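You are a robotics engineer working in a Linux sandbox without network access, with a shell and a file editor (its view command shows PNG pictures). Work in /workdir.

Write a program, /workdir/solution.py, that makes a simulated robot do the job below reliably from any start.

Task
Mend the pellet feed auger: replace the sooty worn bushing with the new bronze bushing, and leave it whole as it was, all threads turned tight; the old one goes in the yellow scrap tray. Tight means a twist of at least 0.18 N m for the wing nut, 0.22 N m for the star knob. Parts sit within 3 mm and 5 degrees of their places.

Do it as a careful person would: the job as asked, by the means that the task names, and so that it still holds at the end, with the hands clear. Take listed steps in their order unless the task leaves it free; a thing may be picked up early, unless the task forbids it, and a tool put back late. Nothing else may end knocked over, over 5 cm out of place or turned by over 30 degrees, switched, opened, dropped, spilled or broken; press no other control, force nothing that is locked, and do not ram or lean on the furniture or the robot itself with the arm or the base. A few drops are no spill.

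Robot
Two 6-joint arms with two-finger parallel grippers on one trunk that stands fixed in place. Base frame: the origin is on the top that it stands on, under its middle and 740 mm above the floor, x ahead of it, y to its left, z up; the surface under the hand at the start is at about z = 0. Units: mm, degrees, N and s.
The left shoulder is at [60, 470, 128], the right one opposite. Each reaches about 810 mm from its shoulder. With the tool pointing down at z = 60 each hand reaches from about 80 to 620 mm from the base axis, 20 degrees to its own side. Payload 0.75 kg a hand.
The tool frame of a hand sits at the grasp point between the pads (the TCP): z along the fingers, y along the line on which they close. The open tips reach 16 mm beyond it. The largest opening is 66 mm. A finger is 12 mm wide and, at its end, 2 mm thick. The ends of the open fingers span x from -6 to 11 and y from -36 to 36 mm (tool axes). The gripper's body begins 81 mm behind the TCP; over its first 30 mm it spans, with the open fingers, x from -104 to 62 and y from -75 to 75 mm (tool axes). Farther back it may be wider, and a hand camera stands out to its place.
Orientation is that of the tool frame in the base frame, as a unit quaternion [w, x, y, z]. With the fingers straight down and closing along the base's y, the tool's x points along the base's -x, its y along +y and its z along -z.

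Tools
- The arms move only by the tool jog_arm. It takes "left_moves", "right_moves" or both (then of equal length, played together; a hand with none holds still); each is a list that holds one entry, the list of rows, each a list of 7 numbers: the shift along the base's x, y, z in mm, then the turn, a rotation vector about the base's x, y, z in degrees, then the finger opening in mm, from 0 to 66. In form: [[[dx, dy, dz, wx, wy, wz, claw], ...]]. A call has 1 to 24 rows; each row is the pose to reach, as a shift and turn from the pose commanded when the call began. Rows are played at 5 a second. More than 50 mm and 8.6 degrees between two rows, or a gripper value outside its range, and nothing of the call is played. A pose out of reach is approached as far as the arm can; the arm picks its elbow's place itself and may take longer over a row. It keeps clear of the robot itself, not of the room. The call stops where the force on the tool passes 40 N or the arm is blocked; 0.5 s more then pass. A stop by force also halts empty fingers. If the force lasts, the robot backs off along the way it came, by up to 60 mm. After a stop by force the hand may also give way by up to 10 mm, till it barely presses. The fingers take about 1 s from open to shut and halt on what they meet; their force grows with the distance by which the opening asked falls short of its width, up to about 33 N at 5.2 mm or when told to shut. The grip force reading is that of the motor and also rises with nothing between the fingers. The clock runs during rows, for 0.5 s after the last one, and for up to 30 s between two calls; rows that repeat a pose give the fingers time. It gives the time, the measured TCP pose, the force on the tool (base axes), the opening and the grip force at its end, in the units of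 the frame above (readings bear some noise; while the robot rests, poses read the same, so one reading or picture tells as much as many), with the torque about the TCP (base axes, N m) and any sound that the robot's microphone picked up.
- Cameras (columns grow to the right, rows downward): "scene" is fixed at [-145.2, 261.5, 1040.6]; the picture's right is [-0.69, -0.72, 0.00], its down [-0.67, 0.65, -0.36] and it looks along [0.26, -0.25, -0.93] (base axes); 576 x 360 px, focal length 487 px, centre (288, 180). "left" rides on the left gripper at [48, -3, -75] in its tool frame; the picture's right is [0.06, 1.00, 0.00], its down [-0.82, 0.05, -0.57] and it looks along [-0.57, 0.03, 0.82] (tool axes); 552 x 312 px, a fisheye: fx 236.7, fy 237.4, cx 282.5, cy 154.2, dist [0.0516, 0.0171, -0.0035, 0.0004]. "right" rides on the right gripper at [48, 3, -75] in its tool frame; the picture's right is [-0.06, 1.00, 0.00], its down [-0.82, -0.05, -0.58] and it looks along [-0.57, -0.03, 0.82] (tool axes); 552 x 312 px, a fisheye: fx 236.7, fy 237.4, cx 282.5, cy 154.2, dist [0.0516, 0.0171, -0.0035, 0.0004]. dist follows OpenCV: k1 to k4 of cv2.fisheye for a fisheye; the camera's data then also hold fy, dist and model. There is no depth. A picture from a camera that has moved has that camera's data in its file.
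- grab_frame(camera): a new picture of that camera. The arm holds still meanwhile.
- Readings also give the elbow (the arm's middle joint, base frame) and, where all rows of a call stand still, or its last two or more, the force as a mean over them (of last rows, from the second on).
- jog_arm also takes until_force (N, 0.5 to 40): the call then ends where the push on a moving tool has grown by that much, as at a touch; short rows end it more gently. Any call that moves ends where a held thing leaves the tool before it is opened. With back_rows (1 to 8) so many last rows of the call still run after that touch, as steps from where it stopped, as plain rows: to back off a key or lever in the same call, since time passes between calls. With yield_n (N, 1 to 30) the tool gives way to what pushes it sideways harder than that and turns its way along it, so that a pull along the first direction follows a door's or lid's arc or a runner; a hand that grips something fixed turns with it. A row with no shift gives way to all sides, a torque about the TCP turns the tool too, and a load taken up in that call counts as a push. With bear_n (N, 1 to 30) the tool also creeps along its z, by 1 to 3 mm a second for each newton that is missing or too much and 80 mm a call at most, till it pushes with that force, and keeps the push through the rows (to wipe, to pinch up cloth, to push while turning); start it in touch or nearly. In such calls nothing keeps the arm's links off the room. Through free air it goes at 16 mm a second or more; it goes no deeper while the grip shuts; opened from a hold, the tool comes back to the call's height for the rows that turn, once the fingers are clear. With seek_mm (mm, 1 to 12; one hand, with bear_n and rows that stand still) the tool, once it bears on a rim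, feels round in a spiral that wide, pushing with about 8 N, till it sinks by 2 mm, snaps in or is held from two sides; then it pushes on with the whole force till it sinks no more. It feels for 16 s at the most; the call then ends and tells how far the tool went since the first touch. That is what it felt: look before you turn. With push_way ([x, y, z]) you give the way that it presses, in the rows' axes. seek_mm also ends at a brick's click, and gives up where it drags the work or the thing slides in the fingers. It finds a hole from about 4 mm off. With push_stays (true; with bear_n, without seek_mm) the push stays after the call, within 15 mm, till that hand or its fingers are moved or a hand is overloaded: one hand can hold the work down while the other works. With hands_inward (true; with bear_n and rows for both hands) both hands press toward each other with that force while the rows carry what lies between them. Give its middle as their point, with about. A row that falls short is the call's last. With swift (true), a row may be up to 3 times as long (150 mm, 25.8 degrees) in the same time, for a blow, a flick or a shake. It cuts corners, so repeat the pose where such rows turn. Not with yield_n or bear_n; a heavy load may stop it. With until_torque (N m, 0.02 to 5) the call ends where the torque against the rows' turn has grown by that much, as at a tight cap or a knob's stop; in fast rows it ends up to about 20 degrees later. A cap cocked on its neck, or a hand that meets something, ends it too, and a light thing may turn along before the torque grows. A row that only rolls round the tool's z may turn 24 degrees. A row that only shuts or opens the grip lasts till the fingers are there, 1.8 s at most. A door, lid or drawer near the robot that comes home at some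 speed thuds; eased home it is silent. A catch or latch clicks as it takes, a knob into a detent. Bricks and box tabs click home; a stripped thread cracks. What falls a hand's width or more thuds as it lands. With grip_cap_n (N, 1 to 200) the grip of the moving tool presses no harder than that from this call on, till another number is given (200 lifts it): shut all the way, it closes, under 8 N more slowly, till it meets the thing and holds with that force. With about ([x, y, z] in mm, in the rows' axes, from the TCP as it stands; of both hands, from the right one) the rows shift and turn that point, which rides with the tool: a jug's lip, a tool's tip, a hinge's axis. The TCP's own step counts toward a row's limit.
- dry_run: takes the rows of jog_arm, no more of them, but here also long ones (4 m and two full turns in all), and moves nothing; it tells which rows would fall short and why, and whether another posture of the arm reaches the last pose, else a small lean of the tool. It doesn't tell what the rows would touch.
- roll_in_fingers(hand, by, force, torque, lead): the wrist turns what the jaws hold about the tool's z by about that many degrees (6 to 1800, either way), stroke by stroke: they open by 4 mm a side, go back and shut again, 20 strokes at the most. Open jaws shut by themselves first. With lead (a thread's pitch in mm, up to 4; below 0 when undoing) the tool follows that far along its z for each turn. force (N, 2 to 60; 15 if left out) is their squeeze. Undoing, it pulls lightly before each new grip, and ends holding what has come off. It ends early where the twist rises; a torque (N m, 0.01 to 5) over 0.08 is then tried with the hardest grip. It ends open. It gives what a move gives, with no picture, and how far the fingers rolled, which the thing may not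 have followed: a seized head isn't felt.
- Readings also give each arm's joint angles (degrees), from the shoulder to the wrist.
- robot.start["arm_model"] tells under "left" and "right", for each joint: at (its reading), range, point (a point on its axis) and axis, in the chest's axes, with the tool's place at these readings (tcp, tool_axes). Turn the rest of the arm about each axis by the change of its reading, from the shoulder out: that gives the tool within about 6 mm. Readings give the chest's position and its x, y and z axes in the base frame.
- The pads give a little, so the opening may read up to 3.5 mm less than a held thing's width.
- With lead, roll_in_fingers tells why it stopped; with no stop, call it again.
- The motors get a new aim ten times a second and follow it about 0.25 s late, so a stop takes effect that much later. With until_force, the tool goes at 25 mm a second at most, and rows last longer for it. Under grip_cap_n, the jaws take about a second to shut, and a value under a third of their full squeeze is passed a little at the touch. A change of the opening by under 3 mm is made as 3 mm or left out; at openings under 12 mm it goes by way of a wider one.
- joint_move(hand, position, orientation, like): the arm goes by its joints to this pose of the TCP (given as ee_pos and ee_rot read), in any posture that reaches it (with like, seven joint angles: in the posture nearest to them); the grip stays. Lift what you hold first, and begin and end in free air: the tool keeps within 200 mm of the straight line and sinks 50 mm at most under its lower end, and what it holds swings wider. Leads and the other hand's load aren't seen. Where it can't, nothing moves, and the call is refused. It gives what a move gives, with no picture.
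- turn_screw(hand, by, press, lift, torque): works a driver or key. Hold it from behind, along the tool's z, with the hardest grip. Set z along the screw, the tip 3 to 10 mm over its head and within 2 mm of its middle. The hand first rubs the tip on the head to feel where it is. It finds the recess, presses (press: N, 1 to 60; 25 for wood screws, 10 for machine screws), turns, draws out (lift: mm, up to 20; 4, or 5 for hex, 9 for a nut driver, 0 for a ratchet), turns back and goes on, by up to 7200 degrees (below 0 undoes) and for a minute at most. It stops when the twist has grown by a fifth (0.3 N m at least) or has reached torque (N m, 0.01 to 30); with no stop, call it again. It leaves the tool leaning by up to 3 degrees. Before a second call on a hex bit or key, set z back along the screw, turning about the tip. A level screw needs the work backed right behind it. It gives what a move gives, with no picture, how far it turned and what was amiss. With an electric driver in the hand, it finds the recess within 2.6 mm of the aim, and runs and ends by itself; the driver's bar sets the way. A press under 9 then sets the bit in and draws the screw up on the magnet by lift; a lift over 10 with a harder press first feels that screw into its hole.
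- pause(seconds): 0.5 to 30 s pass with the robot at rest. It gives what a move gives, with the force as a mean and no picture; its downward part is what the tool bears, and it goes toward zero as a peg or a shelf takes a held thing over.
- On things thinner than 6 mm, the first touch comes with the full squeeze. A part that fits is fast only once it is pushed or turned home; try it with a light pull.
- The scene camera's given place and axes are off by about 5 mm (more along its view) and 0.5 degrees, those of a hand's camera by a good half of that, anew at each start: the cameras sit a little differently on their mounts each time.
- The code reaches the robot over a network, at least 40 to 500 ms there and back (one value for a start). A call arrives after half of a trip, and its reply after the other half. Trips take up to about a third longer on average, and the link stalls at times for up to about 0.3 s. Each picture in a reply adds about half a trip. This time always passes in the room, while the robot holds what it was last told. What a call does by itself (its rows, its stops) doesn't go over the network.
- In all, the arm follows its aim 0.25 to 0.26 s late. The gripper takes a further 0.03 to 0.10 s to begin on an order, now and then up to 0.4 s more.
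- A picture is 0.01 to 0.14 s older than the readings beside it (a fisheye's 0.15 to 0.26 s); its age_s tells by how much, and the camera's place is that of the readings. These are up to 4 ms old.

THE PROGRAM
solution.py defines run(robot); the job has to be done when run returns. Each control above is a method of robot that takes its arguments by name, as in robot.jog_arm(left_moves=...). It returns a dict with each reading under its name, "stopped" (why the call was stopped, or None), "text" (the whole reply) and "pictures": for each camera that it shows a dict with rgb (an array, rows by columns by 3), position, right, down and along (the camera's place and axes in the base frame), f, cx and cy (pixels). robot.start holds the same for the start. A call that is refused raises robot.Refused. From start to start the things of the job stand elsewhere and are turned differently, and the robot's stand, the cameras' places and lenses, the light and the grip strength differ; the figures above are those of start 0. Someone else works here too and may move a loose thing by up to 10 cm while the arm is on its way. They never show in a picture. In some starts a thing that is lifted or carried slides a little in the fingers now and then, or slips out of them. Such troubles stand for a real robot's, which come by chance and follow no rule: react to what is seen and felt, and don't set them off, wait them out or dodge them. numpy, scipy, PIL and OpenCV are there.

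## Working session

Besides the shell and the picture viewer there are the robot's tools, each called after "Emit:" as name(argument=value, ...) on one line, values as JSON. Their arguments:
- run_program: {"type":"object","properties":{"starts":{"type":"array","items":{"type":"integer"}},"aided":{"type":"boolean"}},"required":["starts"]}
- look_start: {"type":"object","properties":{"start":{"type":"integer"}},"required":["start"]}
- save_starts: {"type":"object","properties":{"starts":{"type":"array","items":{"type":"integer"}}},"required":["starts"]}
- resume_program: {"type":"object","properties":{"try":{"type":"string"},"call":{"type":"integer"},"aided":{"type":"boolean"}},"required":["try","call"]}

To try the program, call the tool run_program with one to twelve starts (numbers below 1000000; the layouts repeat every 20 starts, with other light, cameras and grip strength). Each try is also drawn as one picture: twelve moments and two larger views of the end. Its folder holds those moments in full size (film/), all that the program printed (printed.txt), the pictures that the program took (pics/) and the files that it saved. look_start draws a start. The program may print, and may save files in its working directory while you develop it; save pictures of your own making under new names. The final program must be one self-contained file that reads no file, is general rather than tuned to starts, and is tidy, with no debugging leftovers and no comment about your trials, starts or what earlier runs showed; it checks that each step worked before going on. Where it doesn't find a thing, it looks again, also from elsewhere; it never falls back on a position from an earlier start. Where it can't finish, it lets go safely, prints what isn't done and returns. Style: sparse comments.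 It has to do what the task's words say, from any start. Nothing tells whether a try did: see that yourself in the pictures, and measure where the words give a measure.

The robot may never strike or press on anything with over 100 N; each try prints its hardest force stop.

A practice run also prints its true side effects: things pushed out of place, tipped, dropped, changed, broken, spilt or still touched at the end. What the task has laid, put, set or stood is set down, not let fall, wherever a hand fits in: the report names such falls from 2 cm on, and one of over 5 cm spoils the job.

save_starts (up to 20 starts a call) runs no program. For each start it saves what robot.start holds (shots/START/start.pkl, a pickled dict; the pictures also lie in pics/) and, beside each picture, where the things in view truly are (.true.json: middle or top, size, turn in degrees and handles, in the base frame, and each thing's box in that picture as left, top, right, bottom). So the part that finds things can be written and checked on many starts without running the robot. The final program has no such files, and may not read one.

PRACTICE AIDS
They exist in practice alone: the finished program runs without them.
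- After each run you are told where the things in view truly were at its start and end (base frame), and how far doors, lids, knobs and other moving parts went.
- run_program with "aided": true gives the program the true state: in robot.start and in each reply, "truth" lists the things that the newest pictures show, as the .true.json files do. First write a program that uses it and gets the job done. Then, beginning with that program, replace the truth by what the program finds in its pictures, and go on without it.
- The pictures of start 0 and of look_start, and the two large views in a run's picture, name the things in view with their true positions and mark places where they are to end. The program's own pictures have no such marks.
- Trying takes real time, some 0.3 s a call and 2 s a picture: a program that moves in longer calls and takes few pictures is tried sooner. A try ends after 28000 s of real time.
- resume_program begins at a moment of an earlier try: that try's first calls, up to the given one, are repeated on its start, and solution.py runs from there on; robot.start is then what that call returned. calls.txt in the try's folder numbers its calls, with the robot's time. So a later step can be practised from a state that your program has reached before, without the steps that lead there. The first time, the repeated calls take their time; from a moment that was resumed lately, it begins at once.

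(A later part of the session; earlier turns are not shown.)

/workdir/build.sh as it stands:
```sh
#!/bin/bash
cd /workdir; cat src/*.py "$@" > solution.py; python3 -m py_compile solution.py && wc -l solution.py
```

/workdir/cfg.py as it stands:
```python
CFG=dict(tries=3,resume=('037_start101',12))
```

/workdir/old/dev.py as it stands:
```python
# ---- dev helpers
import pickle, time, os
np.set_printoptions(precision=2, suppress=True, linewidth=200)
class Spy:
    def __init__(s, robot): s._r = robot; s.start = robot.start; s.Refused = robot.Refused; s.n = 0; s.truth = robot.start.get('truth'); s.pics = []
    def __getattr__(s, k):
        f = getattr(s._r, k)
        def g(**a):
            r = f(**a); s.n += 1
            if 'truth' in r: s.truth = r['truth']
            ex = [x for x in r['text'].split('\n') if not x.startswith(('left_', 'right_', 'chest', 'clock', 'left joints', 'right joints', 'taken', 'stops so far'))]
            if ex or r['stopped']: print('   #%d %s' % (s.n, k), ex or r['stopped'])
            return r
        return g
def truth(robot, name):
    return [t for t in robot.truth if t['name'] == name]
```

```bash
cd /workdir && cat dev.py tr.sh tw.sh ed.py lib.py; ls runs | tail -20; df -h . | tail -1
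```

```text
# ---- dev helpers
import pickle, time, os, io, traceback
np.set_printoptions(precision=1, suppress=True, linewidth=200)
_print = print
def print(*a, **k):
    if not str(a[0]).startswith('Mishap'): _print(*a, **k)
class Spy:
    def __init__(s, robot, n=0): s._r = robot; s.start = robot.start; s.Refused = robot.Refused; s.n = n; s.truth = {}; s.fresh = []; s.clock=robot.start['clock']; s.note(robot.start); s.last=robot.start
    def note(s, r):
        for t in r.get('truth') or []:
            s.truth[t['name'] + ('' if 'nut' not in t['name'] else str([u for u in r['truth'] if 'nut' in u['name']].index(t)))] = t
        if r.get('truth') is not None: s.fresh = r['truth']
    def __getattr__(s, k):
        f = getattr(s._r, k)
        def g(**a):
            r = f(**a); s.n += 1; s.note(r); s.clock = r.get('clock', s.clock)
            if 'left_force' in r: s.last = r
            ex = [x for x in r['text'].split('\n') if not x.strip().startswith(('left_', 'right_', 'chest', 'clock', 'left joints', 'right joints', 'taken', 'stops so far', 'hardest press', 'hardest press of'))]
            if k != 'dry_run' and (ex or r['stopped']): say('!', k, str(ex or r['stopped'])[:170].replace('the commanded pose is now the measured one', ''))
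            return r
        return g
LOG, MOVES, D = [], [], {}
TRACE = open('trace.txt', 'w')
def say(*a, loud=False):
    r = D['robot']; line = '%d %.0fs ' % (r.n, r.clock) + ' '.join(('%.2f' % x if isinstance(x, float) else str(x)) for x in a)
    print(line, file=TRACE, flush=True)
    if loud: print(line)
def ps(T): return '%s y%.0f t%.0f' % (T[:3, 3], yaw_of(T), min(tilt_of(T), 180 - tilt_of(T)))
def true_of(part):
    key = part.name.split()[-1]; 
    return [(t['centre'], t['yaw'], t['tilt']) for t in getattr(D['robot'], 'fresh', []) if key in t['name'] and 'centre' in t]
def hook(cls, name, after, before=None):
    f = getattr(cls, name)
    def g(self, *a, **k):
        pre = before(self, *a, **k) if before else None
        r = f(self, *a, **k); after(self, r, pre, *a, **k); return r
    setattr(cls, name, g)
def logscene(job, v, pre):
    v.idx = len(LOG); LOG.append(dict(tag='scene', rgb=v.rgb, f=v.f, c=v.c, k=v.k, pose=v.pose, tool=None, truth=getattr(job.robot, 'fresh', None)))
hook(Job, 'scene', logscene)
hook(Job, 'find_auger', lambda s, r, pre, views: say('auger', r, s.cal.x[:3], s.arm.errors()[:6], s.scene_shift))
def logpic(arm, v, pre):
    v.entry = dict(tag='%d' % arm.robot.n, rgb=v.rgb, f=v.f, c=v.c, k=v.k, pose=v.pose, tool=v.tool, op=arm.opening, truth=getattr(arm.robot, 'fresh', None), auger=arm.cal.auger(), load=arm.load and arm.load.name, grasp=arm.grasp, arm=arm.name)
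    v.idx = len(LOG); LOG.append(v.entry)
hook(Arm, 'look', logpic)
def repose(arm, r, pre, v):
    if hasattr(v, 'entry'): v.entry.update(pose=v.pose, tool=v.tool, auger=arm.cal.auger())
hook(Arm, 'place', repose)
hook(Arm, 'fit_auger', lambda s, r, pre, v, *a, **k: say('  pic', v.idx, 'auger', r, float(v.share), v.count, 'corr', gap(v.tool, pre), 'at', ps(v.tool)), lambda s, v, *a, **k: v.tool)
hook(Arm, 'fit_fingers', lambda s, r, pre, v: r or say('  pic', v.idx, 'FINGERS FAILED'))
def played(s, r, pre, targets, *a, **k):
    MOVES.append((s.name, pre, targets[-1], s.q, s.lag, s.learned, k.get("learn"), s.load and s.load.name))
    say('    mv', ps(s.tool), 'err', gap(s.tool, s.tool_at(targets[-1])), 'op', s.opening, 'F', np.array(r[s.name + '_force']), 'tw', float(s.twist))
hook(Arm, 'play', played, lambda s, *a, **k: s.q)
def owner(s, shape): return [p for p in s.parts if shape in (p.kind.edges, p.kind.sides)][0]
hook(Job, 'match', lambda s, r, pre, v, shape, guess, *a, **k: say('  pic', v.idx, 'held' if len(a) > 1 else 'part', owner(s, shape).name.split()[-1], ps(r[0]), 'T%.0f' % tilt_of(r[0]), 'moved', gap(r[0], guess[len(guess) // 2 * (len(a) < 2)]), 'n', len(guess), 'share', float(r[1]), true_of(owner(s, shape))))
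hook(Job, 'blobs', lambda s, r, pre, part, views, o: say('  blobs', part.name, [v.idx for v in views], *[T[:2, 3] for T in r[:5]]))
hook(Job, 'find_tray', lambda s, r, pre, *a: say('  tray', ps(s.tray)))
hook(Job, 'see_tray', lambda s, r, pre, *a: say('  tray seen', ps(s.tray)))
hook(Job, 'close_on', lambda s, r, pre, arm, part: say('  shut', part.name, arm.opening))
hook(Arm, 'send', lambda s, r, pre, rows, *a, **k: len(rows) == 1 and abs(rows[0][5]) > 3 and say('    twist', float(s.twist), float(s.lag[5])))
hook(Pin, 'note', lambda s, r, pre, o, play, passed: say('  gate', 'passed' if passed else 'MISS', o, play, 'next', s.likeliest()))
_travel = Arm.travel
RNG = np.random.default_rng(1)
def travel(arm, way, claw=None):
    left = CFG.get('drop', {})
    name = arm.load and arm.load.name
    if left.get(name) and arm.load.lifted_at < 30 and len(way) == 1 and norm((arm.tool_at(way[0]) - arm.tool)[:2, 3]) > 60 and arm.tool[2, 3] > 100:
        f = left[name].pop(0)
        mid = arm.q + (way[0] - arm.q) * f; n = 7
        qs = [arm.q + (mid - arm.q) * min(1.15, (i + 1) / 6) for i in range(n)]
        r = arm.play(qs, [0] * (n - 2) + [min(66, arm.opening + 14)] * 2)
        say('DROP', name, ps(arm.tool @ arm.grasp), loud=True)
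        return arm.grip(0)
    return _travel(arm, way, claw)
Arm.travel = travel
class Pk(pickle.Pickler):
    def persistent_id(s, o):
        if o is D['robot']: return 'ROBOT'
        if isinstance(o, (type, Kind)):
            for k, v in globals().items():
                if v is o: return k
class Unpk(pickle.Unpickler):
    def persistent_load(s, k): return D['robot'] if k == 'ROBOT' else globals()[k]
CFG = {}
exec(open('/workdir/cfg.py').read())
def run(robot):
    first = 0
    if CFG.get('resume'):
        path, first = CFG['resume']; D['robot'] = Spy(robot)
        job, n = Unpk(open('/workdir/runs/%s/ck_%d.pkl' % (path, first), 'rb')).load(); D['robot'].n = n
        for a in job.arms:
            q = a.q; a.take(robot.start) if a.name + '_ee_pos' in robot.start else None; a.lag = a.lag + q - a.q
    else:
        D['robot'] = Spy(robot); job = Job(D['robot'])
    t0 = time.time()
    try:
        for i, (what, step, arguments) in enumerate(job.steps()):
            if i < first: continue
            if i > CFG.get('last', 99): break
            Pk(open('ck_%d.pkl' % i, 'wb')).dump((job, D['robot'].n)); say('STEP', i, what, loud=CFG.get('loud', False))
            def traced(*a):
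                try: step(*a)
                except (Trouble, robot.Refused) as e:
                    key = (D['robot'].n, str(e)); say('MISHAP', i, e, loud=key != D.get('said')); D['said'] = key
                    Pk(open('mis_%d.pkl' % D['robot'].n, 'wb')).dump((job, D['robot'].n)); raise
            if job.attempt(traced, arguments, CFG.get('tries', 8)): raise Trouble('gave up')
        say('DONE', loud=True)
    except Exception as e:
        say('FAILED', i, what, repr(e), loud=True); traceback.print_exc(file=TRACE)
        if not isinstance(e, Trouble): print(traceback.format_exc()[-700:])
    finally:
        try:
            v = View(D['robot'].grab_frame(camera='scene')['pictures']['scene']); LOG.append(dict(tag='end', rgb=v.rgb, f=v.f, c=v.c, k=v.k, pose=v.pose, tool=None, truth=getattr(D['robot'], 'fresh', None)))
        except Exception: pass
        pickle.dump(LOG, open('log.pkl', 'wb')); pickle.dump(MOVES, open('moves.pkl', 'wb')); print('real %.0f s, cpu %.0f s' % (time.time() - t0, time.process_time())); TRACE.flush()
#!/bin/bash
# tr.sh run [pattern]: short trace
f=$(ls -d /workdir/runs/$1*/trace.txt | head -1)
grep -v -e '    mv' -e 'shut .* nut 12' -e 'shut star knob 29' -e 'auger True 0.[89]' -e 'auger True 1' -e ' twist ' $f | sed 's/  */ /g; s/\[ /[/g; s/ \]/]/g; s/\.0\([],]\)/\1/g' | cut -c1-${2:-170}
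#!/bin/bash
awk '/STEP 9|STEP 1[0-2]/{f=1} f' $(ls -d runs/$1*/trace.txt|head -1) | awk '/STEP/{printf "\n%s %s: ", $3,$4} /shut/{printf "|%s ", $NF} /twist/{printf "%s ", $4} /torque grew/{printf "STOP "}' | cut -c1-400; echo
def sub(f, a, b):
    p='/workdir/'+('src/' if f[0].isdigit() else '')+f
    s=open(p).read(); assert s.count(a)>=1,(f,a); open(p,'w').write(s.replace(a,b))
def between(f, a, b, new):
    p='/workdir/'+('src/' if f[0].isdigit() else '')+f
    s=open(p).read(); i=s.index(a); j=s.index(b,i+1) if b else len(s); open(p,'w').write(s[:i]+new+s[j:])
import glob,pickle,json,sys
exec(''.join(open(f).read() for f in sorted(glob.glob('/workdir/src/*.py'))))
from mont import mont
np.set_printoptions(precision=2, suppress=True, linewidth=200)
def logview(e):
    v=View.__new__(View);v.rgb=e['rgb'];v.height,v.width=v.rgb.shape[:2];v.f=e['f'];v.c=e['c'];v.k=e['k'];v.pose=v.read=e['pose'];v.tool=e['tool'];v.opening=e['op']
    v.lab=cv2.GaussianBlur(cv2.cvtColor(v.rgb.astype(np.float32)/255,cv2.COLOR_RGB2LAB),(0,0),0.6);v.mask_fingers(inv(v.tool)@v.pose,v.opening);return v
def load(run): return pickle.load(open(glob.glob(f'/workdir/runs/{run}*/log.pkl')[0],'rb'))
def ortho(v,T,half,px=400):
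    g=(np.arange(px)+.5)/px*2*half-half;P=np.stack([*np.meshgrid(g,-g),np.zeros((px,px))],-1)
    return v.sample(v.pixels(carry(T,P)),v.rgb)[:,:,::-1].copy()
def plot(series,w=600,h=220,title=''):
    im=np.full((h,w,3),255,np.uint8);xs=np.concatenate([s[0] for s in series]);ys=np.concatenate([s[1] for s in series])
    x0,x1,y0,y1=xs.min(),xs.max()+1e-9,ys.min(),ys.max()+1e-9
    f=lambda x,y:(int(45+(x-x0)/(x1-x0)*(w-55)),int(h-18-(y-y0)/(y1-y0)*(h-28)))
    for y in np.linspace(y0,y1,5): cv2.line(im,f(x0,y),f(x1,y),(220,220,220));cv2.putText(im,'%.2f'%y,(0,f(x0,y)[1]+4),0,.38,(0,0,0))
    for x in np.linspace(x0,x1,5): cv2.line(im,f(x,y0),f(x,y1),(220,220,220));cv2.putText(im,'%.1f'%x,(f(x,y0)[0]-18,h-4),0,.38,(0,0,0))
    for s,c in zip(series,[(200,0,0),(0,0,255),(0,160,0),(160,0,160),(0,160,160)]):
        p=[f(x,y) for x,y in zip(s[0],s[1])]
        for a in p: cv2.circle(im,a,2,c,-1)
        if len(s)>2: cv2.polylines(im,[np.array(p)],False,c)
    cv2.putText(im,title,(50,20),0,.5,(0,0,0));return im
def scenes():
    out=[]
    for f in sorted(glob.glob('/workdir/runs/*/scene.pkl')):
        pic,th,qs,start=pickle.load(open(f,'rb'));out.append((f.split('/')[-2].split('start')[1],pic,th,qs,start))
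    return out
def allscenes():
    out=[(n,View(p),th) for n,p,th,qs,st in scenes()]
    for n in range(20):
        st=pickle.load(open(f'/workdir/shots/{n}/start.pkl','rb'));th={}
        for f in glob.glob(f'/workdir/shots/{n}/pics/*.true.json'):
            j=json.load(open(f))
            for t in (j if isinstance(j,list) else j.get('things',j)): th[t['name']]=t
        out.append((str(n),View(st['pictures']['scene']),th))
    return out
def anyview(e):
    if e['tool'] is not None: return logview(e)
    v=View.__new__(View);v.rgb=e['rgb'];v.height,v.width=v.rgb.shape[:2];v.f=e['f'];v.c=e['c'];v.k=e['k'];v.pose=v.read=e['pose']
    v.lab=cv2.GaussianBlur(cv2.cvtColor(v.rgb.astype(np.float32)/255,cv2.COLOR_RGB2LAB),(0,0),0.6);v.masked=np.zeros((v.height,v.width),bool);return v
class FakeRobot:
    class Refused(Exception): pass
class _Unpk(pickle.Unpickler):
    def persistent_load(s, k): return FakeRobot() if k == 'ROBOT' else globals()[k]
    def find_class(s, m, n): return globals()[n] if n in globals() and 'numpy' not in m else super().find_class(m, n)
def ck(run, name):
    return _Unpk(open(glob.glob(f'/workdir/runs/{run}*/{name}.pkl')[0], 'rb')).load()[0].up()
def up(job):
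    for a in job.arms:
        c=a.chain;tool,axes,points=c.links(np.zeros(6));c.sense=np.sign(axes[0,2]);c.bones=points[2]-points[1],norm(points[4]-points[2]),norm(tool[:3,3]-points[4])
    for p in job.parts: p.lifted_at=getattr(p,'lifted_at',0.)
    return job
Job.up=up
def overlay(v, shape, T, camera=None, zoom=3, box=None, colour=(0,255,0)):
    cam = inv(T) @ (v.pose if camera is None else camera)
    P,_=seen_edges(v,shape,cam,(),1.5);uv=v.pixels(P,cam)
    c=np.median(uv,0).astype(int);r=box or int(np.abs(uv-c).max()+15)
    im=cv2.copyMakeBorder(v.rgb[:,:,::-1],r+300,r+300,r+300,r+300,0)[c[1]+300:c[1]+300+2*r,c[0]+300:c[0]+300+2*r]
    z=zoom if box else 330/(2*r)
    im=cv2.resize(im,(int(round(2*r*z)),)*2,interpolation=cv2.INTER_CUBIC)
    for p in (uv-c+r+.5)*z: cv2.circle(im,(int(p[0]),int(p[1])),1,colour,-1)
    return im
def showmap(job, marks=(), name='/tmp/m.png'):
    im=np.zeros((680,1200,3),np.uint8)
    b=cv2.resize(job.table.bare.astype(np.uint8)*90,(1200,680),interpolation=0);im[:]=b[...,None]
    for p in job.table.obstacles: cv2.circle(im,(int(p[1]+600),int(p[0]+40)),2,(0,int(p[2]*.9),255),-1)
    for p in job.things()[::3]: cv2.circle(im,(int(p[1]+600),int(p[0]+40)),1,(255,100,0),-1)
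    for p in marks: cv2.circle(im,(int(p[1]+600),int(p[0]+40)),4,(0,255,0),1)
    im=cv2.resize(im[::-1,::-1],None,fx=.75,fy=.75,interpolation=cv2.INTER_AREA)
    cv2.imwrite(name,im);return im
def pics(run, camera):
    out=[]
    for f in sorted(glob.glob(f'/workdir/runs/{run}*/pics/*_{camera}.json')):
        j=json.load(open(f));j['rgb']=cv2.imread(f[:-4]+'png')[:,:,::-1].copy();j['file']=f.split('/')[-1];out.append(j)
    return out
036_start95
036_start96
036_start97
036_start98
036_start99
037_start101
037_start105
037_start111
037_start114
037_start117
037_start119
038_start101
039_start101
040_start101
041_start101
042_start105
043_start114
044_start114
045_start114
046_start101
/dev/vda        252G  4.3G   77G   6% /
```

```bash
cd /workdir && echo "CFG=dict(tries=5)" > cfg.py && ./build.sh
```

```text
1917 solution.py
```

Emit:
run_program(starts=[100])

```text
start 100: the program ran to its end; ended at 1075 s after 654 calls; force stops 0; side effects: none; picture: runs/047_start100/film.png
truly, at the start (base frame, mm): new bronze bushing middle [176.0, 203.0, 12.0], turned 128.0 degrees; retainer plate middle [135.0, 60.0, 111.0], turned -90.0 degrees; drive gear middle [135.0, 60.0, 143.0], turned -90.0 degrees; wing nut middle [135.0, 115.0, 126.0], turned -90.0 degrees; wing nut middle [135.0, 5.0, 126.0], turned -90.0 degrees; star knob middle [135.0, 60.0, 164.0], turned -90.0 degrees; yellow scrap tray inside top [130.0, -230.0, 4.0], turned -90.0 degrees; leaflet middle [380.0, 165.0, 133.0], turned -102.0 degrees; yellow scrap tray middle [130.0, -230.0, 13.0], turned -90.0 degrees
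truly, at the end (base frame, mm): retainer plate middle [134.0, 59.0, 111.0], turned -90.0 degrees; drive gear middle [135.0, 60.0, 143.0], turned -30.0 degrees; wing nut middle [135.0, 115.0, 126.0], turned -45.0 degrees; wing nut middle [135.0, 5.0, 126.0], turned -23.0 degrees; star knob middle [135.0, 60.0, 164.0], turned 14.0 degrees; sooty worn bushing middle [133.0, -219.0, 16.0], turned -121.0 degrees; yellow scrap tray inside top [130.0, -230.0, 4.0], turned -90.0 degrees; enamel mug middle [500.0, 640.0, 40.0], turned 50.0 degrees; leaflet middle [380.0, 165.0, 133.0], turned -102.0 degrees
Mishap: the drive gear slipped out of the fingers.
The auger is mended and the worn bushing is in the tray.
```

View /workdir/runs/047_start100/film.png

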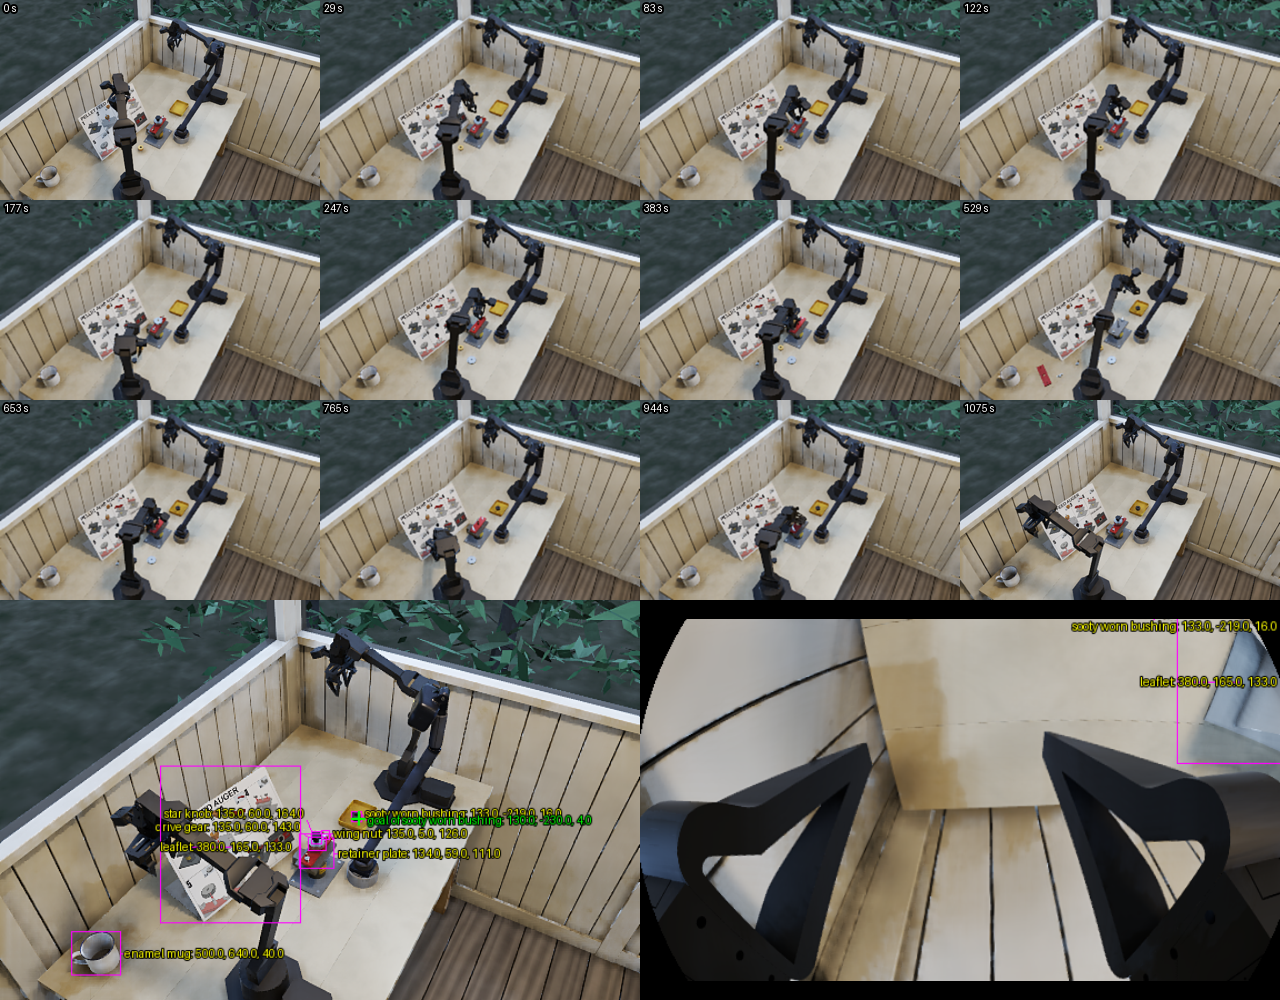

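```bash
cd /workdir && cp solution.py old/solution_047.py && ls runs/047_start100 && cat runs/047_start100/printed.txt | tail -5
```

```text
calls.txt
film
film.png
pics
printed.txt
solution.py
Mishap: the drive gear slipped out of the fingers.
The auger is mended and the worn bushing is in the tray.
```

```bash
cd /workdir && ./build.sh dev.py && grep -n -i -B1 -A1 "left the tool\|leaves\|thud" runs/047_start100/calls.txt | cut -c1-220 | head -20
```

```text
2033 solution.py
```

Emit:
run_program(starts=[112,116,121,134,137,130], aided=true)

```text
start 112: the program ran to its end; ended at 819 s after 473 calls; force stops 0; side effects: none; picture: runs/048_start112/film.png
truly, at the start (base frame, mm): new bronze bushing middle [141.0, 191.0, 12.0], turned 27.0 degrees; retainer plate middle [135.0, 60.0, 111.0], turned -90.0 degrees; drive gear middle [135.0, 60.0, 143.0], turned -90.0 degrees; wing nut middle [135.0, 115.0, 126.0], turned -90.0 degrees; wing nut middle [135.0, 5.0, 126.0], turned -90.0 degrees; star knob middle [135.0, 60.0, 164.0], turned -90.0 degrees; yellow scrap tray inside top [130.0, -230.0, 4.0], turned -90.0 degrees; leaflet middle [361.0, 177.0, 133.0], turned -96.0 degrees; yellow scrap tray middle [130.0, -230.0, 13.0], turned -90.0 degrees
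truly, at the end (base frame, mm): retainer plate middle [135.0, 60.0, 111.0], turned -90.0 degrees; drive gear middle [65.0, 277.0, 7.0], turned -152.0 degrees; wing nut middle [209.0, 236.0, 10.0], turned -151.0 degrees; wing nut middle [225.0, 19.0, 7.0], turned -108.0 degrees; star knob middle [168.0, 300.0, 15.0], turned -31.0 degrees; sooty worn bushing middle [132.0, -230.0, 16.0], turned -97.0 degrees; yellow scrap tray inside top [130.0, -230.0, 4.0], turned -90.0 degrees; leaflet middle [361.0, 177.0, 133.0], turned -96.0 degrees
188 324s MISHAP 3 the second wing nut slipped out of the fingers
323 566s MISHAP 5 the retainer plate slipped out of the fingers
424 725s MISHAP 9 no hand can bring the first wing nut to its place
436 745s MISHAP 9 no hand can bring the first wing nut to its place
448 768s MISHAP 9 no hand can bring the first wing nut to its place
460 792s MISHAP 9 no hand can bring the first wing nut to its place
472 814s MISHAP 9 no hand can bring the first wing nut to its place
472 814s FAILED 9 fit the first wing nut Trouble('gave up')
real 526 s, cpu 83 s

start 116: the program ran to its end; ended at 1074 s after 603 calls; force stops 0; side effects: none; picture: runs/048_start116/film.png
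truly, at the start (base frame, mm): new bronze bushing middle [108.0, -15.0, 12.0], turned 96.0 degrees; retainer plate middle [285.0, 110.0, 111.0], turned -90.0 degrees; drive gear middle [285.0, 110.0, 143.0], turned -90.0 degrees; wing nut middle [285.0, 165.0, 126.0], turned -90.0 degrees; wing nut middle [285.0, 55.0, 126.0], turned -90.0 degrees; star knob middle [285.0, 110.0, 164.0], turned -90.0 degrees; yellow scrap tray inside top [280.0, -180.0, 4.0], turned -90.0 degrees; leaflet middle [474.0, 128.0, 133.0], turned -82.0 degrees; yellow scrap tray middle [280.0, -180.0, 13.0], turned -90.0 degrees
truly, at the end (base frame, mm): retainer plate middle [284.0, 111.0, 111.0], turned -90.0 degrees; drive gear middle [285.0, 110.0, 143.0], turned -90.0 degrees; wing nut middle [285.0, 165.0, 126.0], turned 111.0 degrees; wing nut middle [285.0, 55.0, 126.0], turned -87.0 degrees; star knob middle [285.0, 110.0, 164.0], turned 42.0 degrees; sooty worn bushing middle [281.0, -144.0, 16.0], turned 115.0 degrees; yellow scrap tray inside top [280.0, -180.0, 4.0], turned -90.0 degrees
602 1074s DONE
real 609 s, cpu 50 s

start 121: the program ran to its end; ended at 1224 s after 813 calls; force stops 0; side effects: none; picture: runs/048_start121/film.png
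truly, at the start (base frame, mm): new bronze bushing middle [286.0, -25.0, 12.0], turned 1.0 degrees; retainer plate middle [115.0, -110.0, 111.0], turned 90.0 degrees; drive gear middle [115.0, -110.0, 143.0], turned 90.0 degrees; wing nut middle [115.0, -165.0, 126.0], turned 90.0 degrees; wing nut middle [115.0, -55.0, 126.0], turned 90.0 degrees; star knob middle [115.0, -110.0, 164.0], turned 90.0 degrees; yellow scrap tray inside top [120.0, 180.0, 4.0], turned 90.0 degrees
truly, at the end (base frame, mm): new bronze bushing middle [115.0, -111.0, 94.0], turned -10.0 degrees; retainer plate middle [115.0, -111.0, 111.0], turned 90.0 degrees; drive gear middle [115.0, -109.0, 143.0], turned 90.0 degrees; wing nut middle [115.0, -165.0, 126.0], turned 109.0 degrees; wing nut middle [115.0, -55.0, 126.0], turned 117.0 degrees; star knob middle [-278.0, -506.0, 15.0], turned -98.0 degrees; sooty worn bushing middle [120.0, 183.0, 16.0], turned 23.0 degrees; yellow scrap tray inside top [120.0, 180.0, 4.0], turned 90.0 degrees; leaflet middle [-210.0, -82.0, 133.0], turned 82.0 degrees; yellow scrap tray middle [120.0, 180.0, 13.0], turned 90.0 degrees
355 588s MISHAP 8 no way to bring the retainer plate to its seat
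376 612s MISHAP 8 no way to bring the retainer plate to its seat
597 994s MISHAP 12 the star knob is cocked on its thread
625 1026s MISHAP 12 the star knob is cocked on its thread
780 1183s MISHAP 12 the star knob does not run down its thread
803 1215s MISHAP 12 the fingers lost the star knob
811 1223s MISHAP 12 the star knob is not to be seen
811 1223s FAILED 12 fit the star knob Trouble('gave up')
real 689 s, cpu 56 s

start 134: the program ran to its end; ended at 839 s after 468 calls; force stops 0; side effects: none; picture: runs/048_start134/film.png
truly, at the start (base frame, mm): new bronze bushing middle [129.0, 98.0, 12.0], turned -89.0 degrees; retainer plate middle [235.0, 60.0, 111.0], turned -90.0 degrees; drive gear middle [235.0, 60.0, 143.0], turned -90.0 degrees; wing nut middle [235.0, 115.0, 126.0], turned -90.0 degrees; wing nut middle [235.0, 5.0, 126.0], turned -90.0 degrees; star knob middle [235.0, 60.0, 164.0], turned -90.0 degrees; yellow scrap tray inside top [166.0, -105.0, 4.0], turned -121.0 degrees; leaflet middle [434.0, 33.0, 133.0], turned -106.0 degrees; yellow scrap tray middle [166.0, -105.0, 13.0], turned -121.0 degrees
truly, at the end (base frame, mm): retainer plate middle [235.0, 60.0, 111.0], turned -90.0 degrees; drive gear middle [260.0, 339.0, 7.0], turned -60.0 degrees; wing nut middle [415.0, 316.0, 10.0], turned -24.0 degrees; wing nut middle [183.0, 267.0, 10.0], turned -90.0 degrees; star knob middle [263.0, 248.0, 15.0], turned 91.0 degrees; sooty worn bushing middle [183.0, -99.0, 16.0], turned -134.0 degrees; yellow scrap tray inside top [166.0, -105.0, 4.0], turned -121.0 degrees; leaflet middle [434.0, 33.0, 133.0], turned -106.0 degrees; enamel mug middle [600.0, 640.0, 40.0], turned 50.0 degrees
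124 226s MISHAP 2 the drive gear slipped out of the fingers
396 712s MISHAP 8 the retainer plate does not go down
424 753s MISHAP 9 the first wing nut is not where it was
434 769s MISHAP 9 no hand can bring the first wing nut to its place
445 790s MISHAP 9 no hand can bring the first wing nut to its place
456 812s MISHAP 9 no hand can bring the first wing nut to its place
467 833s MISHAP 9 no hand can bring the first wing nut to its place
467 833s FAILED 9 fit the first wing nut Trouble('gave up')
real 520 s, cpu 71 s

start 137: the program ran to its end; ended at 1044 s after 636 calls; force stops 0; side effects: none; picture: runs/048_start137/film.png
truly, at the start (base frame, mm): new bronze bushing middle [281.0, -33.0, 12.0], turned -115.0 degrees; retainer plate middle [185.0, 110.0, 111.0], turned -90.0 degrees; drive gear middle [185.0, 110.0, 143.0], turned -90.0 degrees; wing nut middle [185.0, 165.0, 126.0], turned -90.0 degrees; wing nut middle [185.0, 55.0, 126.0], turned -90.0 degrees; star knob middle [185.0, 110.0, 164.0], turned -90.0 degrees; yellow scrap tray inside top [180.0, -180.0, 4.0], turned -90.0 degrees; leaflet middle [429.0, 119.0, 133.0], turned -90.0 degrees; yellow scrap tray middle [180.0, -180.0, 13.0], turned -90.0 degrees
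truly, at the end (base frame, mm): retainer plate middle [185.0, 111.0, 111.0], turned -90.0 degrees; drive gear middle [185.0, 110.0, 143.0], turned -90.0 degrees; wing nut middle [185.0, 165.0, 126.0], turned 89.0 degrees; wing nut middle [185.0, 55.0, 126.0], turned -93.0 degrees; star knob middle [185.0, 110.0, 164.0], turned 30.0 degrees; sooty worn bushing middle [181.0, -169.0, 16.0], turned 51.0 degrees; yellow scrap tray inside top [180.0, -180.0, 4.0], turned -90.0 degrees; enamel mug middle [550.0, 690.0, 40.0], turned 50.0 degrees; leaflet middle [429.0, 119.0, 133.0], turned -90.0 degrees
635 1044s DONE
real 598 s, cpu 64 s

start 130: the program ran to its end; ended at 1258 s after 883 calls; force stops 0; side effects: auger nut is still touched; picture: runs/048_start130/film.png
truly, at the start (base frame, mm): new bronze bushing middle [301.0, 160.0, 12.0], turned 121.0 degrees; retainer plate middle [285.0, 10.0, 111.0], turned -90.0 degrees; drive gear middle [285.0, 10.0, 143.0], turned -90.0 degrees; wing nut middle [285.0, 65.0, 126.0], turned -90.0 degrees; wing nut middle [285.0, -45.0, 126.0], turned -90.0 degrees; star knob middle [285.0, 10.0, 164.0], turned -90.0 degrees; yellow scrap tray inside top [144.0, -152.0, 4.0], turned -176.0 degrees; yellow scrap tray middle [144.0, -152.0, 13.0], turned -176.0 degrees; leaflet middle [570.0, -118.0, 133.0], turned -71.0 degrees
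truly, at the end (base frame, mm): new bronze bushing middle [285.0, 9.0, 94.0], turned -59.0 degrees; retainer plate middle [286.0, 11.0, 111.0], turned -90.0 degrees; drive gear middle [250.0, 259.0, 7.0], turned -61.0 degrees; wing nut middle [285.0, 65.0, 126.0], turned -88.0 degrees; wing nut middle [289.0, -47.0, 142.0], turned -24.0 degrees; star knob middle [352.0, 237.0, 15.0], turned 59.0 degrees; sooty worn bushing middle [146.0, -151.0, 16.0], turned 139.0 degrees; yellow scrap tray inside top [144.0, -152.0, 4.0], turned -176.0 degrees; yellow scrap tray middle [144.0, -152.0, 13.0], turned -176.0 degrees; leaflet middle [570.0, -118.0, 133.0], turned -71.0 degrees
590 898s MISHAP 10 the fingers are held up
617 932s MISHAP 10 the fingers lost the second wing nut
702 1048s MISHAP 10 the fingers are held up
773 1139s MISHAP 10 the fingers are held up
882 1258s MISHAP 10 the second wing nut does not go on
882 1258s FAILED 10 fit the second wing nut Trouble('gave up')
real 689 s, cpu 54 s
```

```bash
cd /workdir && ./tr.sh 048_start130 200 | awk '/STEP 10/{f=1} f' | head -70
```

```text
507 769s STEP 10 fit the second wing nut
513 778s pic 53 part nut [399.4 158.7 0.3] y60 t0 T0 moved [0.4 0.3 -0.1 0. 0. 75.5] n 24 share 0.91 [([285, 65, 126], -89, 0), ([391, 156, 10], -121, 0)]
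519 785s pic 54 held nut [-1.9 -0.1 19.] y0 t6 T174 moved [-0.7 -0.1 -0.4 -0.2 0.2 0.5] n 3 share 0.89 [([285, 65, 126], -89, 0), ([391, 156, 43], -121, 1)]
523 791s pic 55 held nut [-1.6 -0.1 18.8] y0 t6 T174 moved [0.3 0. -0.2 0.3 0.3 -0.4] n 3 share 0.75 [([285, 65, 126], -89, 0), ([284, -48, 149], -90, 1)]
527 796s gate MISS [-0.4 0.1] 0.70 next [0.9 -0.3]
532 800s gate MISS [0.6 0.3] 0.70 next [0. -1.5]
535 802s pic 56 held nut [-1.4 -0.1 18.6] y-0 t5 T175 moved [0.2 -0.1 -0.2 -0.1 0.4 -0.5] n 3 share 0.69 [([285, 65, 126], -89, 0), ([285, -45, 141], -90, 0)]
535 802s pic 56 held nut [-0.2 -0.1 18.4] y-1 t3 T177 moved [6.4 -0.1 -0. -0.1 17.2 -0.9] n 54 share 0.72 [([285, 65, 126], -89, 0), ([285, -45, 141], -90, 0)]
539 807s gate MISS [0.1 -2.1] 0.70 next [-0.3 1.8]
544 812s gate passed [0.2 0.7] 0.70 next [0. 1.5]
590 898s MISHAP 10 the fingers are held up
598 908s pic 57 part nut [294.3 -43. 117.4] y-66 t0 T0 moved [-0.4 0.3 0.6 -0. -0. 1.4] n 12 share 0.79 [([285, 65, 126], -89, 0), ([285, -45, 127], -66, 0)]
604 915s shut second wing nut 13.80
617 932s shut second wing nut 32.60
617 932s MISHAP 10 the fingers lost the second wing nut
622 937s pic 58 part nut [294.2 -43.5 118.6] y73 t0 T0 moved [-0.5 -0.3 1.1 -0. -0.1 72.2] n 12 share 0.81 [([285, 65, 126], -88, 0), ([285, -45, 127], 72, 0)]
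629 946s shut second wing nut 13.40
676 1021s pic 59 held nut [2.5 0.1 20.5] y-22 t19 T161 moved [-0.2 0.1 0.2 -6.8 1.1 -22.2] n 3 share 0.40 [([285, 65, 126], -88, 0), ([285, -45, 173], 5, 5)]
676 1021s pic 59 held nut [0.6 0.1 25.] y-21 t11 T169 moved [3.2 0.1 4.4 -3.5 2.3 -21.2] n 54 share 0.71 [([285, 65, 126], -88, 0), ([285, -45, 173], 5, 5)]
679 1024s pic 60 auger True 0.77 233 corr [-0.6 -0.4 -0.3 -0. -0. -0.] at [290.8 -42.2 166.3] y-21 t11
679 1024s pic 60 held nut [0.5 -0.1 25.3] y-43 t12 T168 moved [-0.1 -0.2 0.3 -4.5 0.8 -22.] n 3 share 0.73 [([285, 65, 126], -88, 0), ([286, -45, 152], 0, 5)]
683 1029s gate passed [-0.1 0.1] 0.70 next [0. 0.]
685 1032s ! jog_arm ['stopped in row 7 (left hand): the held thing left the tool; ']
702 1048s MISHAP 10 the fingers are held up
710 1058s pic 61 part nut [294.2 -43.9 123.1] y110 t0 T0 moved [-0.6 -0.6 1.3 0. -0. -85.6] n 12 share 0.85 [([285, 65, 126], -88, 0), ([285, -45, 131], -71, 0)]
716 1066s shut second wing nut 13.80
733 1089s pic 62 held nut [3.2 0.1 19.7] y21 t17 T163 moved [0.5 0.1 -0.6 6.8 -1.2 20.3] n 3 share 0.47 [([285, 65, 126], -88, 0), ([281, -44, 172], -39, 28)]
733 1089s pic 62 held nut [1.4 -0. 19.8] y20 t8 T172 moved [4. -0. -0.8 3.2 -0.6 20.] n 54 share 0.59 [([285, 65, 126], -88, 0), ([281, -44, 172], -39, 28)]
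736 1092s pic 63 auger True 0.77 218 corr [-0.6 -0.3 -0.1 0. -0. -0.] at [290. -40.9 154.] y-15 t18
736 1092s pic 63 held nut [3.4 -0.1 19.4] y20 t16 T164 moved [0.7 -0.1 -0.9 6.4 -2.2 19.7] n 3 share 0.53 [([285, 65, 126], -88, 0), ([285, -43, 145], -39, 28)]
736 1092s pic 63 held nut [-1.7 -0.1 23.5] y0 t18 T162 moved [0.9 -0.1 3. -0.3 9.1 0.] n 54 share 0.58 [([285, 65, 126], -88, 0), ([285, -43, 145], -39, 28)]
740 1097s gate MISS [-0. 0.6] 0.70 next [0. -0.9]
745 1102s gate MISS [-0.4 0.6] 0.70 next [0.3 -1.2]
748 1104s pic 64 held nut [3.5 -0. 19.6] y20 t16 T164 moved [0.1 0. 0.2 -0. -0.2 -0.3] n 3 share 0.53 [([285, 65, 126], -88, 0), ([287, -45, 144], -17, 26)]
748 1104s pic 64 held nut [-2.1 -0.3 22.5] y19 t4 T176 moved [-0.2 -0.2 2.7 -0.2 -2.7 -2.] n 54 share 0.64 [([285, 65, 126], -88, 0), ([287, -45, 144], -17, 26)]
751 1109s gate MISS [-0.1 -1.1] 0.70 next [0. 0.6]
756 1114s gate passed [0.2 0.8] 0.70 next [0. 0.6]
773 1139s MISHAP 10 the fingers are held up
779 1148s pic 65 part nut [294.3 -44. 122.5] y162 t0 T0 moved [-0.5 -0.7 1.7 0.1 -0. -19.] n 12 share 0.88 [([285, 65, 126], -88, 0), ([285, -45, 131], 162, 0)]
805 1184s shut second wing nut 11.90
810 1190s pic 66 held nut [3.1 -0. 20.2] y-0 t17 T163 moved [0.4 -0. -0. -0. -0.8 -0.5] n 3 share 0.56 [([285, 65, 126], -88, 0), ([285, -43, 168], -33, 6)]
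810 1190s pic 66 held nut [1.8 -0. 21.1] y18 t12 T168 moved [4.4 -0. 0.5 4.4 3.1 18.] n 54 share 0.69 [([285, 65, 126], -88, 0), ([285, -43, 168], -33, 6)]
813 1193s pic 67 auger True 0.73 175 corr [-0.7 -0.3 0.2 0. 0. -0.] at [294.2 -42.9 159.3] y-26 t13
813 1193s pic 67 held nut [2. -0.1 21.3] y17 t14 T166 moved [0.2 -0.1 0.2 0.1 1.6 -0.9] n 3 share 0.81 [([285, 65, 126], -88, 0), ([290, -46, 146], -44, 2)]
815 1196s gate MISS [-0.2 0.2] 0.70 next [0.9 -0.6]
820 1201s gate MISS [1.1 -1.7] 0.70 next [1.2 0.6]
823 1203s pic 68 held nut [2. -0.2 21.5] y17 t16 T164 moved [0. -0.1 0.2 -0. 1.7 0.4] n 3 share 0.76 [([285, 65, 126], -88, 0), ([289, -43, 139], -46, 1)]
827 1207s gate MISS [0.7 -0.8] 0.70 next [0.9 1.2]
831 1211s gate MISS [-0.4 2.4] 0.70 next [-1.2 -0.9]
834 1213s pic 69 held nut [2.2 -0.3 21.5] y17 t16 T164 moved [0.1 -0. -0. 0. 0.7 -0.1] n 3 share 0.81 [([285, 65, 126], -88, 0), ([285, -45, 143], -46, 3)]
838 1217s gate MISS [-1.5 -0.3] 0.70 next [1.2 0.9]
843 1222s gate MISS [1. 0.8] 0.70 next [-0.9 -1.8]
846 1224s pic 70 held nut [2.3 -0.3 21.1] y17 t16 T164 moved [0.2 -0. -0.4 -0.1 -0.2 0.2] n 3 share 0.81 [([285, 65, 126], -88, 0), ([286, -42, 143], -46, 3)]
850 1228s gate MISS [-0.8 -1.3] 0.70 next [-1.8 1.2]
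855 1233s gate MISS [-2.1 0.8] 0.70 next [2.4 0.]
858 1235s pic 71 held nut [2.4 -0.3 21.1] y17 t16 T164 moved [0. -0. -0. 0. -0.4 0.2] n 3 share 0.85 [([285, 65, 126], -88, 0), ([287, -44, 138], -46, 3)]
862 1239s gate MISS [2.8 0.] 0.70 next [1.5 2.1]
867 1244s gate MISS [1.2 2.8] 0.70 next [-0.6 -2.7]
870 1246s pic 72 held nut [2.3 -0.3 21.2] y39 t16 T164 moved [-0. 0. 0.1 6. -0.3 21.1] n 3 share 0.85 [([285, 65, 126], -88, 0), ([284, -42, 139], -46, 2)]
874 1251s gate MISS [-0.7 -2.6] 0.70 next [-2.7 -1.5]
879 1256s gate MISS [-2.7 -1.4] 0.70 next [-0.9 1.5]
882 1258s pic 73 held nut [2.2 -0.3 21.3] y17 t16 T164 moved [-0.1 -0. 0.1 -6.3 0.2 -21.3] n 3 share 0.77 [([285, 65, 126], -88, 0), ([289, -47, 142], -24, 2)]
882 1258s MISHAP 10 the second wing nut does not go on
882 1258s FAILED 10 fit the second wing nut Trouble('gave up')
Traceback (most recent call last):
 File "solution.py", line 2024, in run
 if job.attempt(traced, arguments, CFG.get('tries', 8)): raise Trouble('gave up')
 ^^^^^^^^^^^^^^^^^^^^^^^^
<run_path>.Trouble: gave up
```

```bash
cd /workdir && ./tr.sh 048_start134 200 | awk '/STEP 8/{f=1} f' | head -60
```

```text
368 667s STEP 8 fit the retainer plate
373 677s pic 42 part plate [297.7 441.2 0.2] y180 t0 T0 moved [-0.4 -0.1 0.1 -0. 0. -0.] n 2 share 1.00 [([298, 449, 5], 1, 0)]
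379 685s shut retainer plate 39.70
382 689s pic 43 held plate [-0.1 0.1 19.4] y180 t0 T180 moved [-0.6 0.1 0.3 -0.2 0.1 -0.] n 1 share 1.00 [([298, 447, 38], 1, 0)]
386 696s pic 44 auger False 0.00 0 corr [0. 0. 0. 0. 0. 0.] at [225.5 54.9 195.8] y-92 t0
386 696s pic 44 held plate [-0.1 0. 19.4] y180 t0 T180 moved [0. -0. -0.1 -0.2 0.1 -0.1] n 1 share 0.97 [([232, 62, 182], -91, 0)]
388 700s gate passed [-0.2 0.9] 3.00 next [0. 0.]
389 702s gate passed [-0.8 -0.] 2.40 next [0. 0.]
392 706s gate passed [-0.5 0.4] 0.80 next [-0.3 0.3]
394 709s gate passed [-0.7 1.1] 0.90 next [-0.3 0.3]
395 711s gate passed [-0.5 1.3] 1.00 next [-0.3 0.6]
396 712s MISHAP 8 the retainer plate does not go down
403 720s pic 45 auger False 1.00 18 corr [0. 0. 0. 0. 0. 0.] at [228.1 55. 192.8] y-91 t1
403 720s pic 45 held plate [-0.1 0.1 23.] y180 t1 T179 moved [-0. 0. 3.6 -0.1 0.5 0.] n 1 share 0.97 [([235, 62, 175], -90, 1)]
407 725s gate passed [-0.3 -0.2] 3.00 next [0. 0.]
408 728s gate passed [-0.5 -0.4] 2.40 next [0. 0.]
411 732s gate passed [-0.5 -0.1] 0.80 next [-0.3 0.]
413 734s gate passed [-1.2 -0.4] 0.90 next [-0.6 0.]
414 737s gate passed [-0.3 0.6] 1.00 next [-0.3 0.]
419 743s pic 46 part plate [227.7 53.6 106.4] y89 t0 T0 moved [-0.2 0.4 0.4 -0.1 0.1 0.2] n 1 share 0.96 [([235, 60, 111], -90, 0)]
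419 743s STEP 9 fit the first wing nut
424 753s pic 47 part nut [358.4 360.7 -0.7] y-92 t0 T0 moved [-0.2 -10.6 -0.1 -0. -0. 13.9] n 24 share 0.22 [([415, 316, 10], -24, 0), ([183, 267, 10], -90, 0)]
424 753s MISHAP 9 the first wing nut is not where it was
428 759s blobs first wing nut [48] [408. 316.] [408. 240.] [232. 136.]
431 765s pic 49 part nut [410.8 306.8 0.3] y154 t0 T0 moved [-0.8 -0.7 0.3 0. -0. 34.1] n 4 share 0.92 [([415, 316, 10], -24, 0), ([183, 267, 10], -90, 0)]
431 765s pic 49 part nut [411.4 320.8 5.8] y-117 t90 T90 moved [-10.9 16.1 -0.8 0. -0. 62.9] n 4 share 0.60 [([415, 316, 10], -24, 0), ([183, 267, 10], -90, 0)]
434 769s pic 50 part nut [411.2 306.2 -0.1] y155 t0 T0 moved [-0.3 0.1 -0.1 -0. -0. -149.] n 4 share 0.83 [([415, 316, 10], -24, 0), ([183, 267, 10], -90, 0)]
434 769s pic 50 part nut [418.2 301. 6.4] y113 t90 T90 moved [-0.7 0.8 -0.6 8.6 -15.8 -11.1] n 4 share 0.44 [([415, 316, 10], -24, 0), ([183, 267, 10], -90, 0)]
434 769s MISHAP 9 no hand can bring the first wing nut to its place
438 780s blobs first wing nut [51] [412. 316.] [400. 208.] [228. 132.] [340. 16.]
442 786s pic 52 part nut [410.9 306.8 0.] y154 t0 T0 moved [-0.6 -0.2 0. 0. 0. 19.2] n 4 share 0.93 [([415, 316, 10], -24, 0), ([183, 267, 10], -90, 0)]
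442 786s pic 52 part nut [411.4 320.6 6.6] y-118 t90 T90 moved [-0.6 -1.4 -0. -0. 0. -13.2] n 4 share 0.60 [([415, 316, 10], -24, 0), ([183, 267, 10], -90, 0)]
445 790s pic 53 part nut [411.4 305.9 0.] y155 t0 T0 moved [0.6 0.4 0. -0. 0. -14.5] n 4 share 0.78 [([415, 316, 10], -24, 0), ([183, 267, 10], -90, 0)]
445 790s pic 53 part nut [410.7 324.1 6.6] y-97 t90 T90 moved [5.6 21.8 -0.1 -53.9 8.6 -168.] n 4 share 0.53 [([415, 316, 10], -24, 0), ([183, 267, 10], -90, 0)]
445 790s MISHAP 9 no hand can bring the first wing nut to its place
449 801s blobs first wing nut [54] [412. 304.] [400. 208.] [224. 132.] [332. 16.]
453 808s pic 55 part nut [411.3 306.5 -0.2] y155 t0 T0 moved [0.1 0.1 -0.2 0. -0. 19.9] n 4 share 0.94 [([415, 316, 10], -24, 0), ([183, 267, 10], -90, 0)]
453 808s pic 55 part nut [415.4 319.3 6.7] y-116 t90 T90 moved [-0.2 0.1 0. 0. -0. 3.8] n 4 share 0.61 [([415, 316, 10], -24, 0), ([183, 267, 10], -90, 0)]
456 812s pic 56 part nut [411.4 306.3 -0.2] y155 t0 T0 moved [0.1 -0.2 -0.2 -0. -0. -150.2] n 4 share 0.76 [([415, 316, 10], -24, 0), ([183, 267, 10], -90, 0)]
456 812s pic 56 part nut [399.6 302. 6.8] y-138 t90 T90 moved [-2.4 -5.8 0.2 17.7 6.5 60.2] n 4 share 0.50 [([415, 316, 10], -24, 0), ([183, 267, 10], -90, 0)]
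456 812s MISHAP 9 no hand can bring the first wing nut to its place
460 823s blobs first wing nut [57] [412. 304.] [400. 208.] [232. 132.] [328. -24.]
464 829s pic 58 part nut [411.5 306.4 0.] y155 t0 T0 moved [-0.4 0.3 0. 0. -0. 19.8] n 4 share 0.92 [([415, 316, 10], -24, 0), ([183, 267, 10], -90, 0)]
464 829s pic 58 part nut [416.1 319. 6.7] y-117 t90 T90 moved [-7.9 14.4 0. -0. -0. 62.8] n 4 share 0.48 [([415, 316, 10], -24, 0), ([183, 267, 10], -90, 0)]
467 833s pic 59 part nut [411.6 306.2 -0.4] y155 t0 T0 moved [0.1 -0.2 -0.4 -0. -0. -149.9] n 4 share 0.81 [([415, 316, 10], -24, 0), ([183, 267, 10], -90, 0)]
467 833s pic 59 part nut [404.6 297.3 6.9] y-115 t90 T90 moved [-11.2 -24.3 -0.1 24.9 -7.8 163.7] n 4 share 0.48 [([415, 316, 10], -24, 0), ([183, 267, 10], -90, 0)]
467 833s MISHAP 9 no hand can bring the first wing nut to its place
467 833s FAILED 9 fit the first wing nut Trouble('gave up')
Traceback (most recent call last):
 File "solution.py", line 2024, in run
 if job.attempt(traced, arguments, CFG.get('tries', 8)): raise Trouble('gave up')
 ^^^^^^^^^^^^^^^^^^^^^^^^
<run_path>.Trouble: gave up
```

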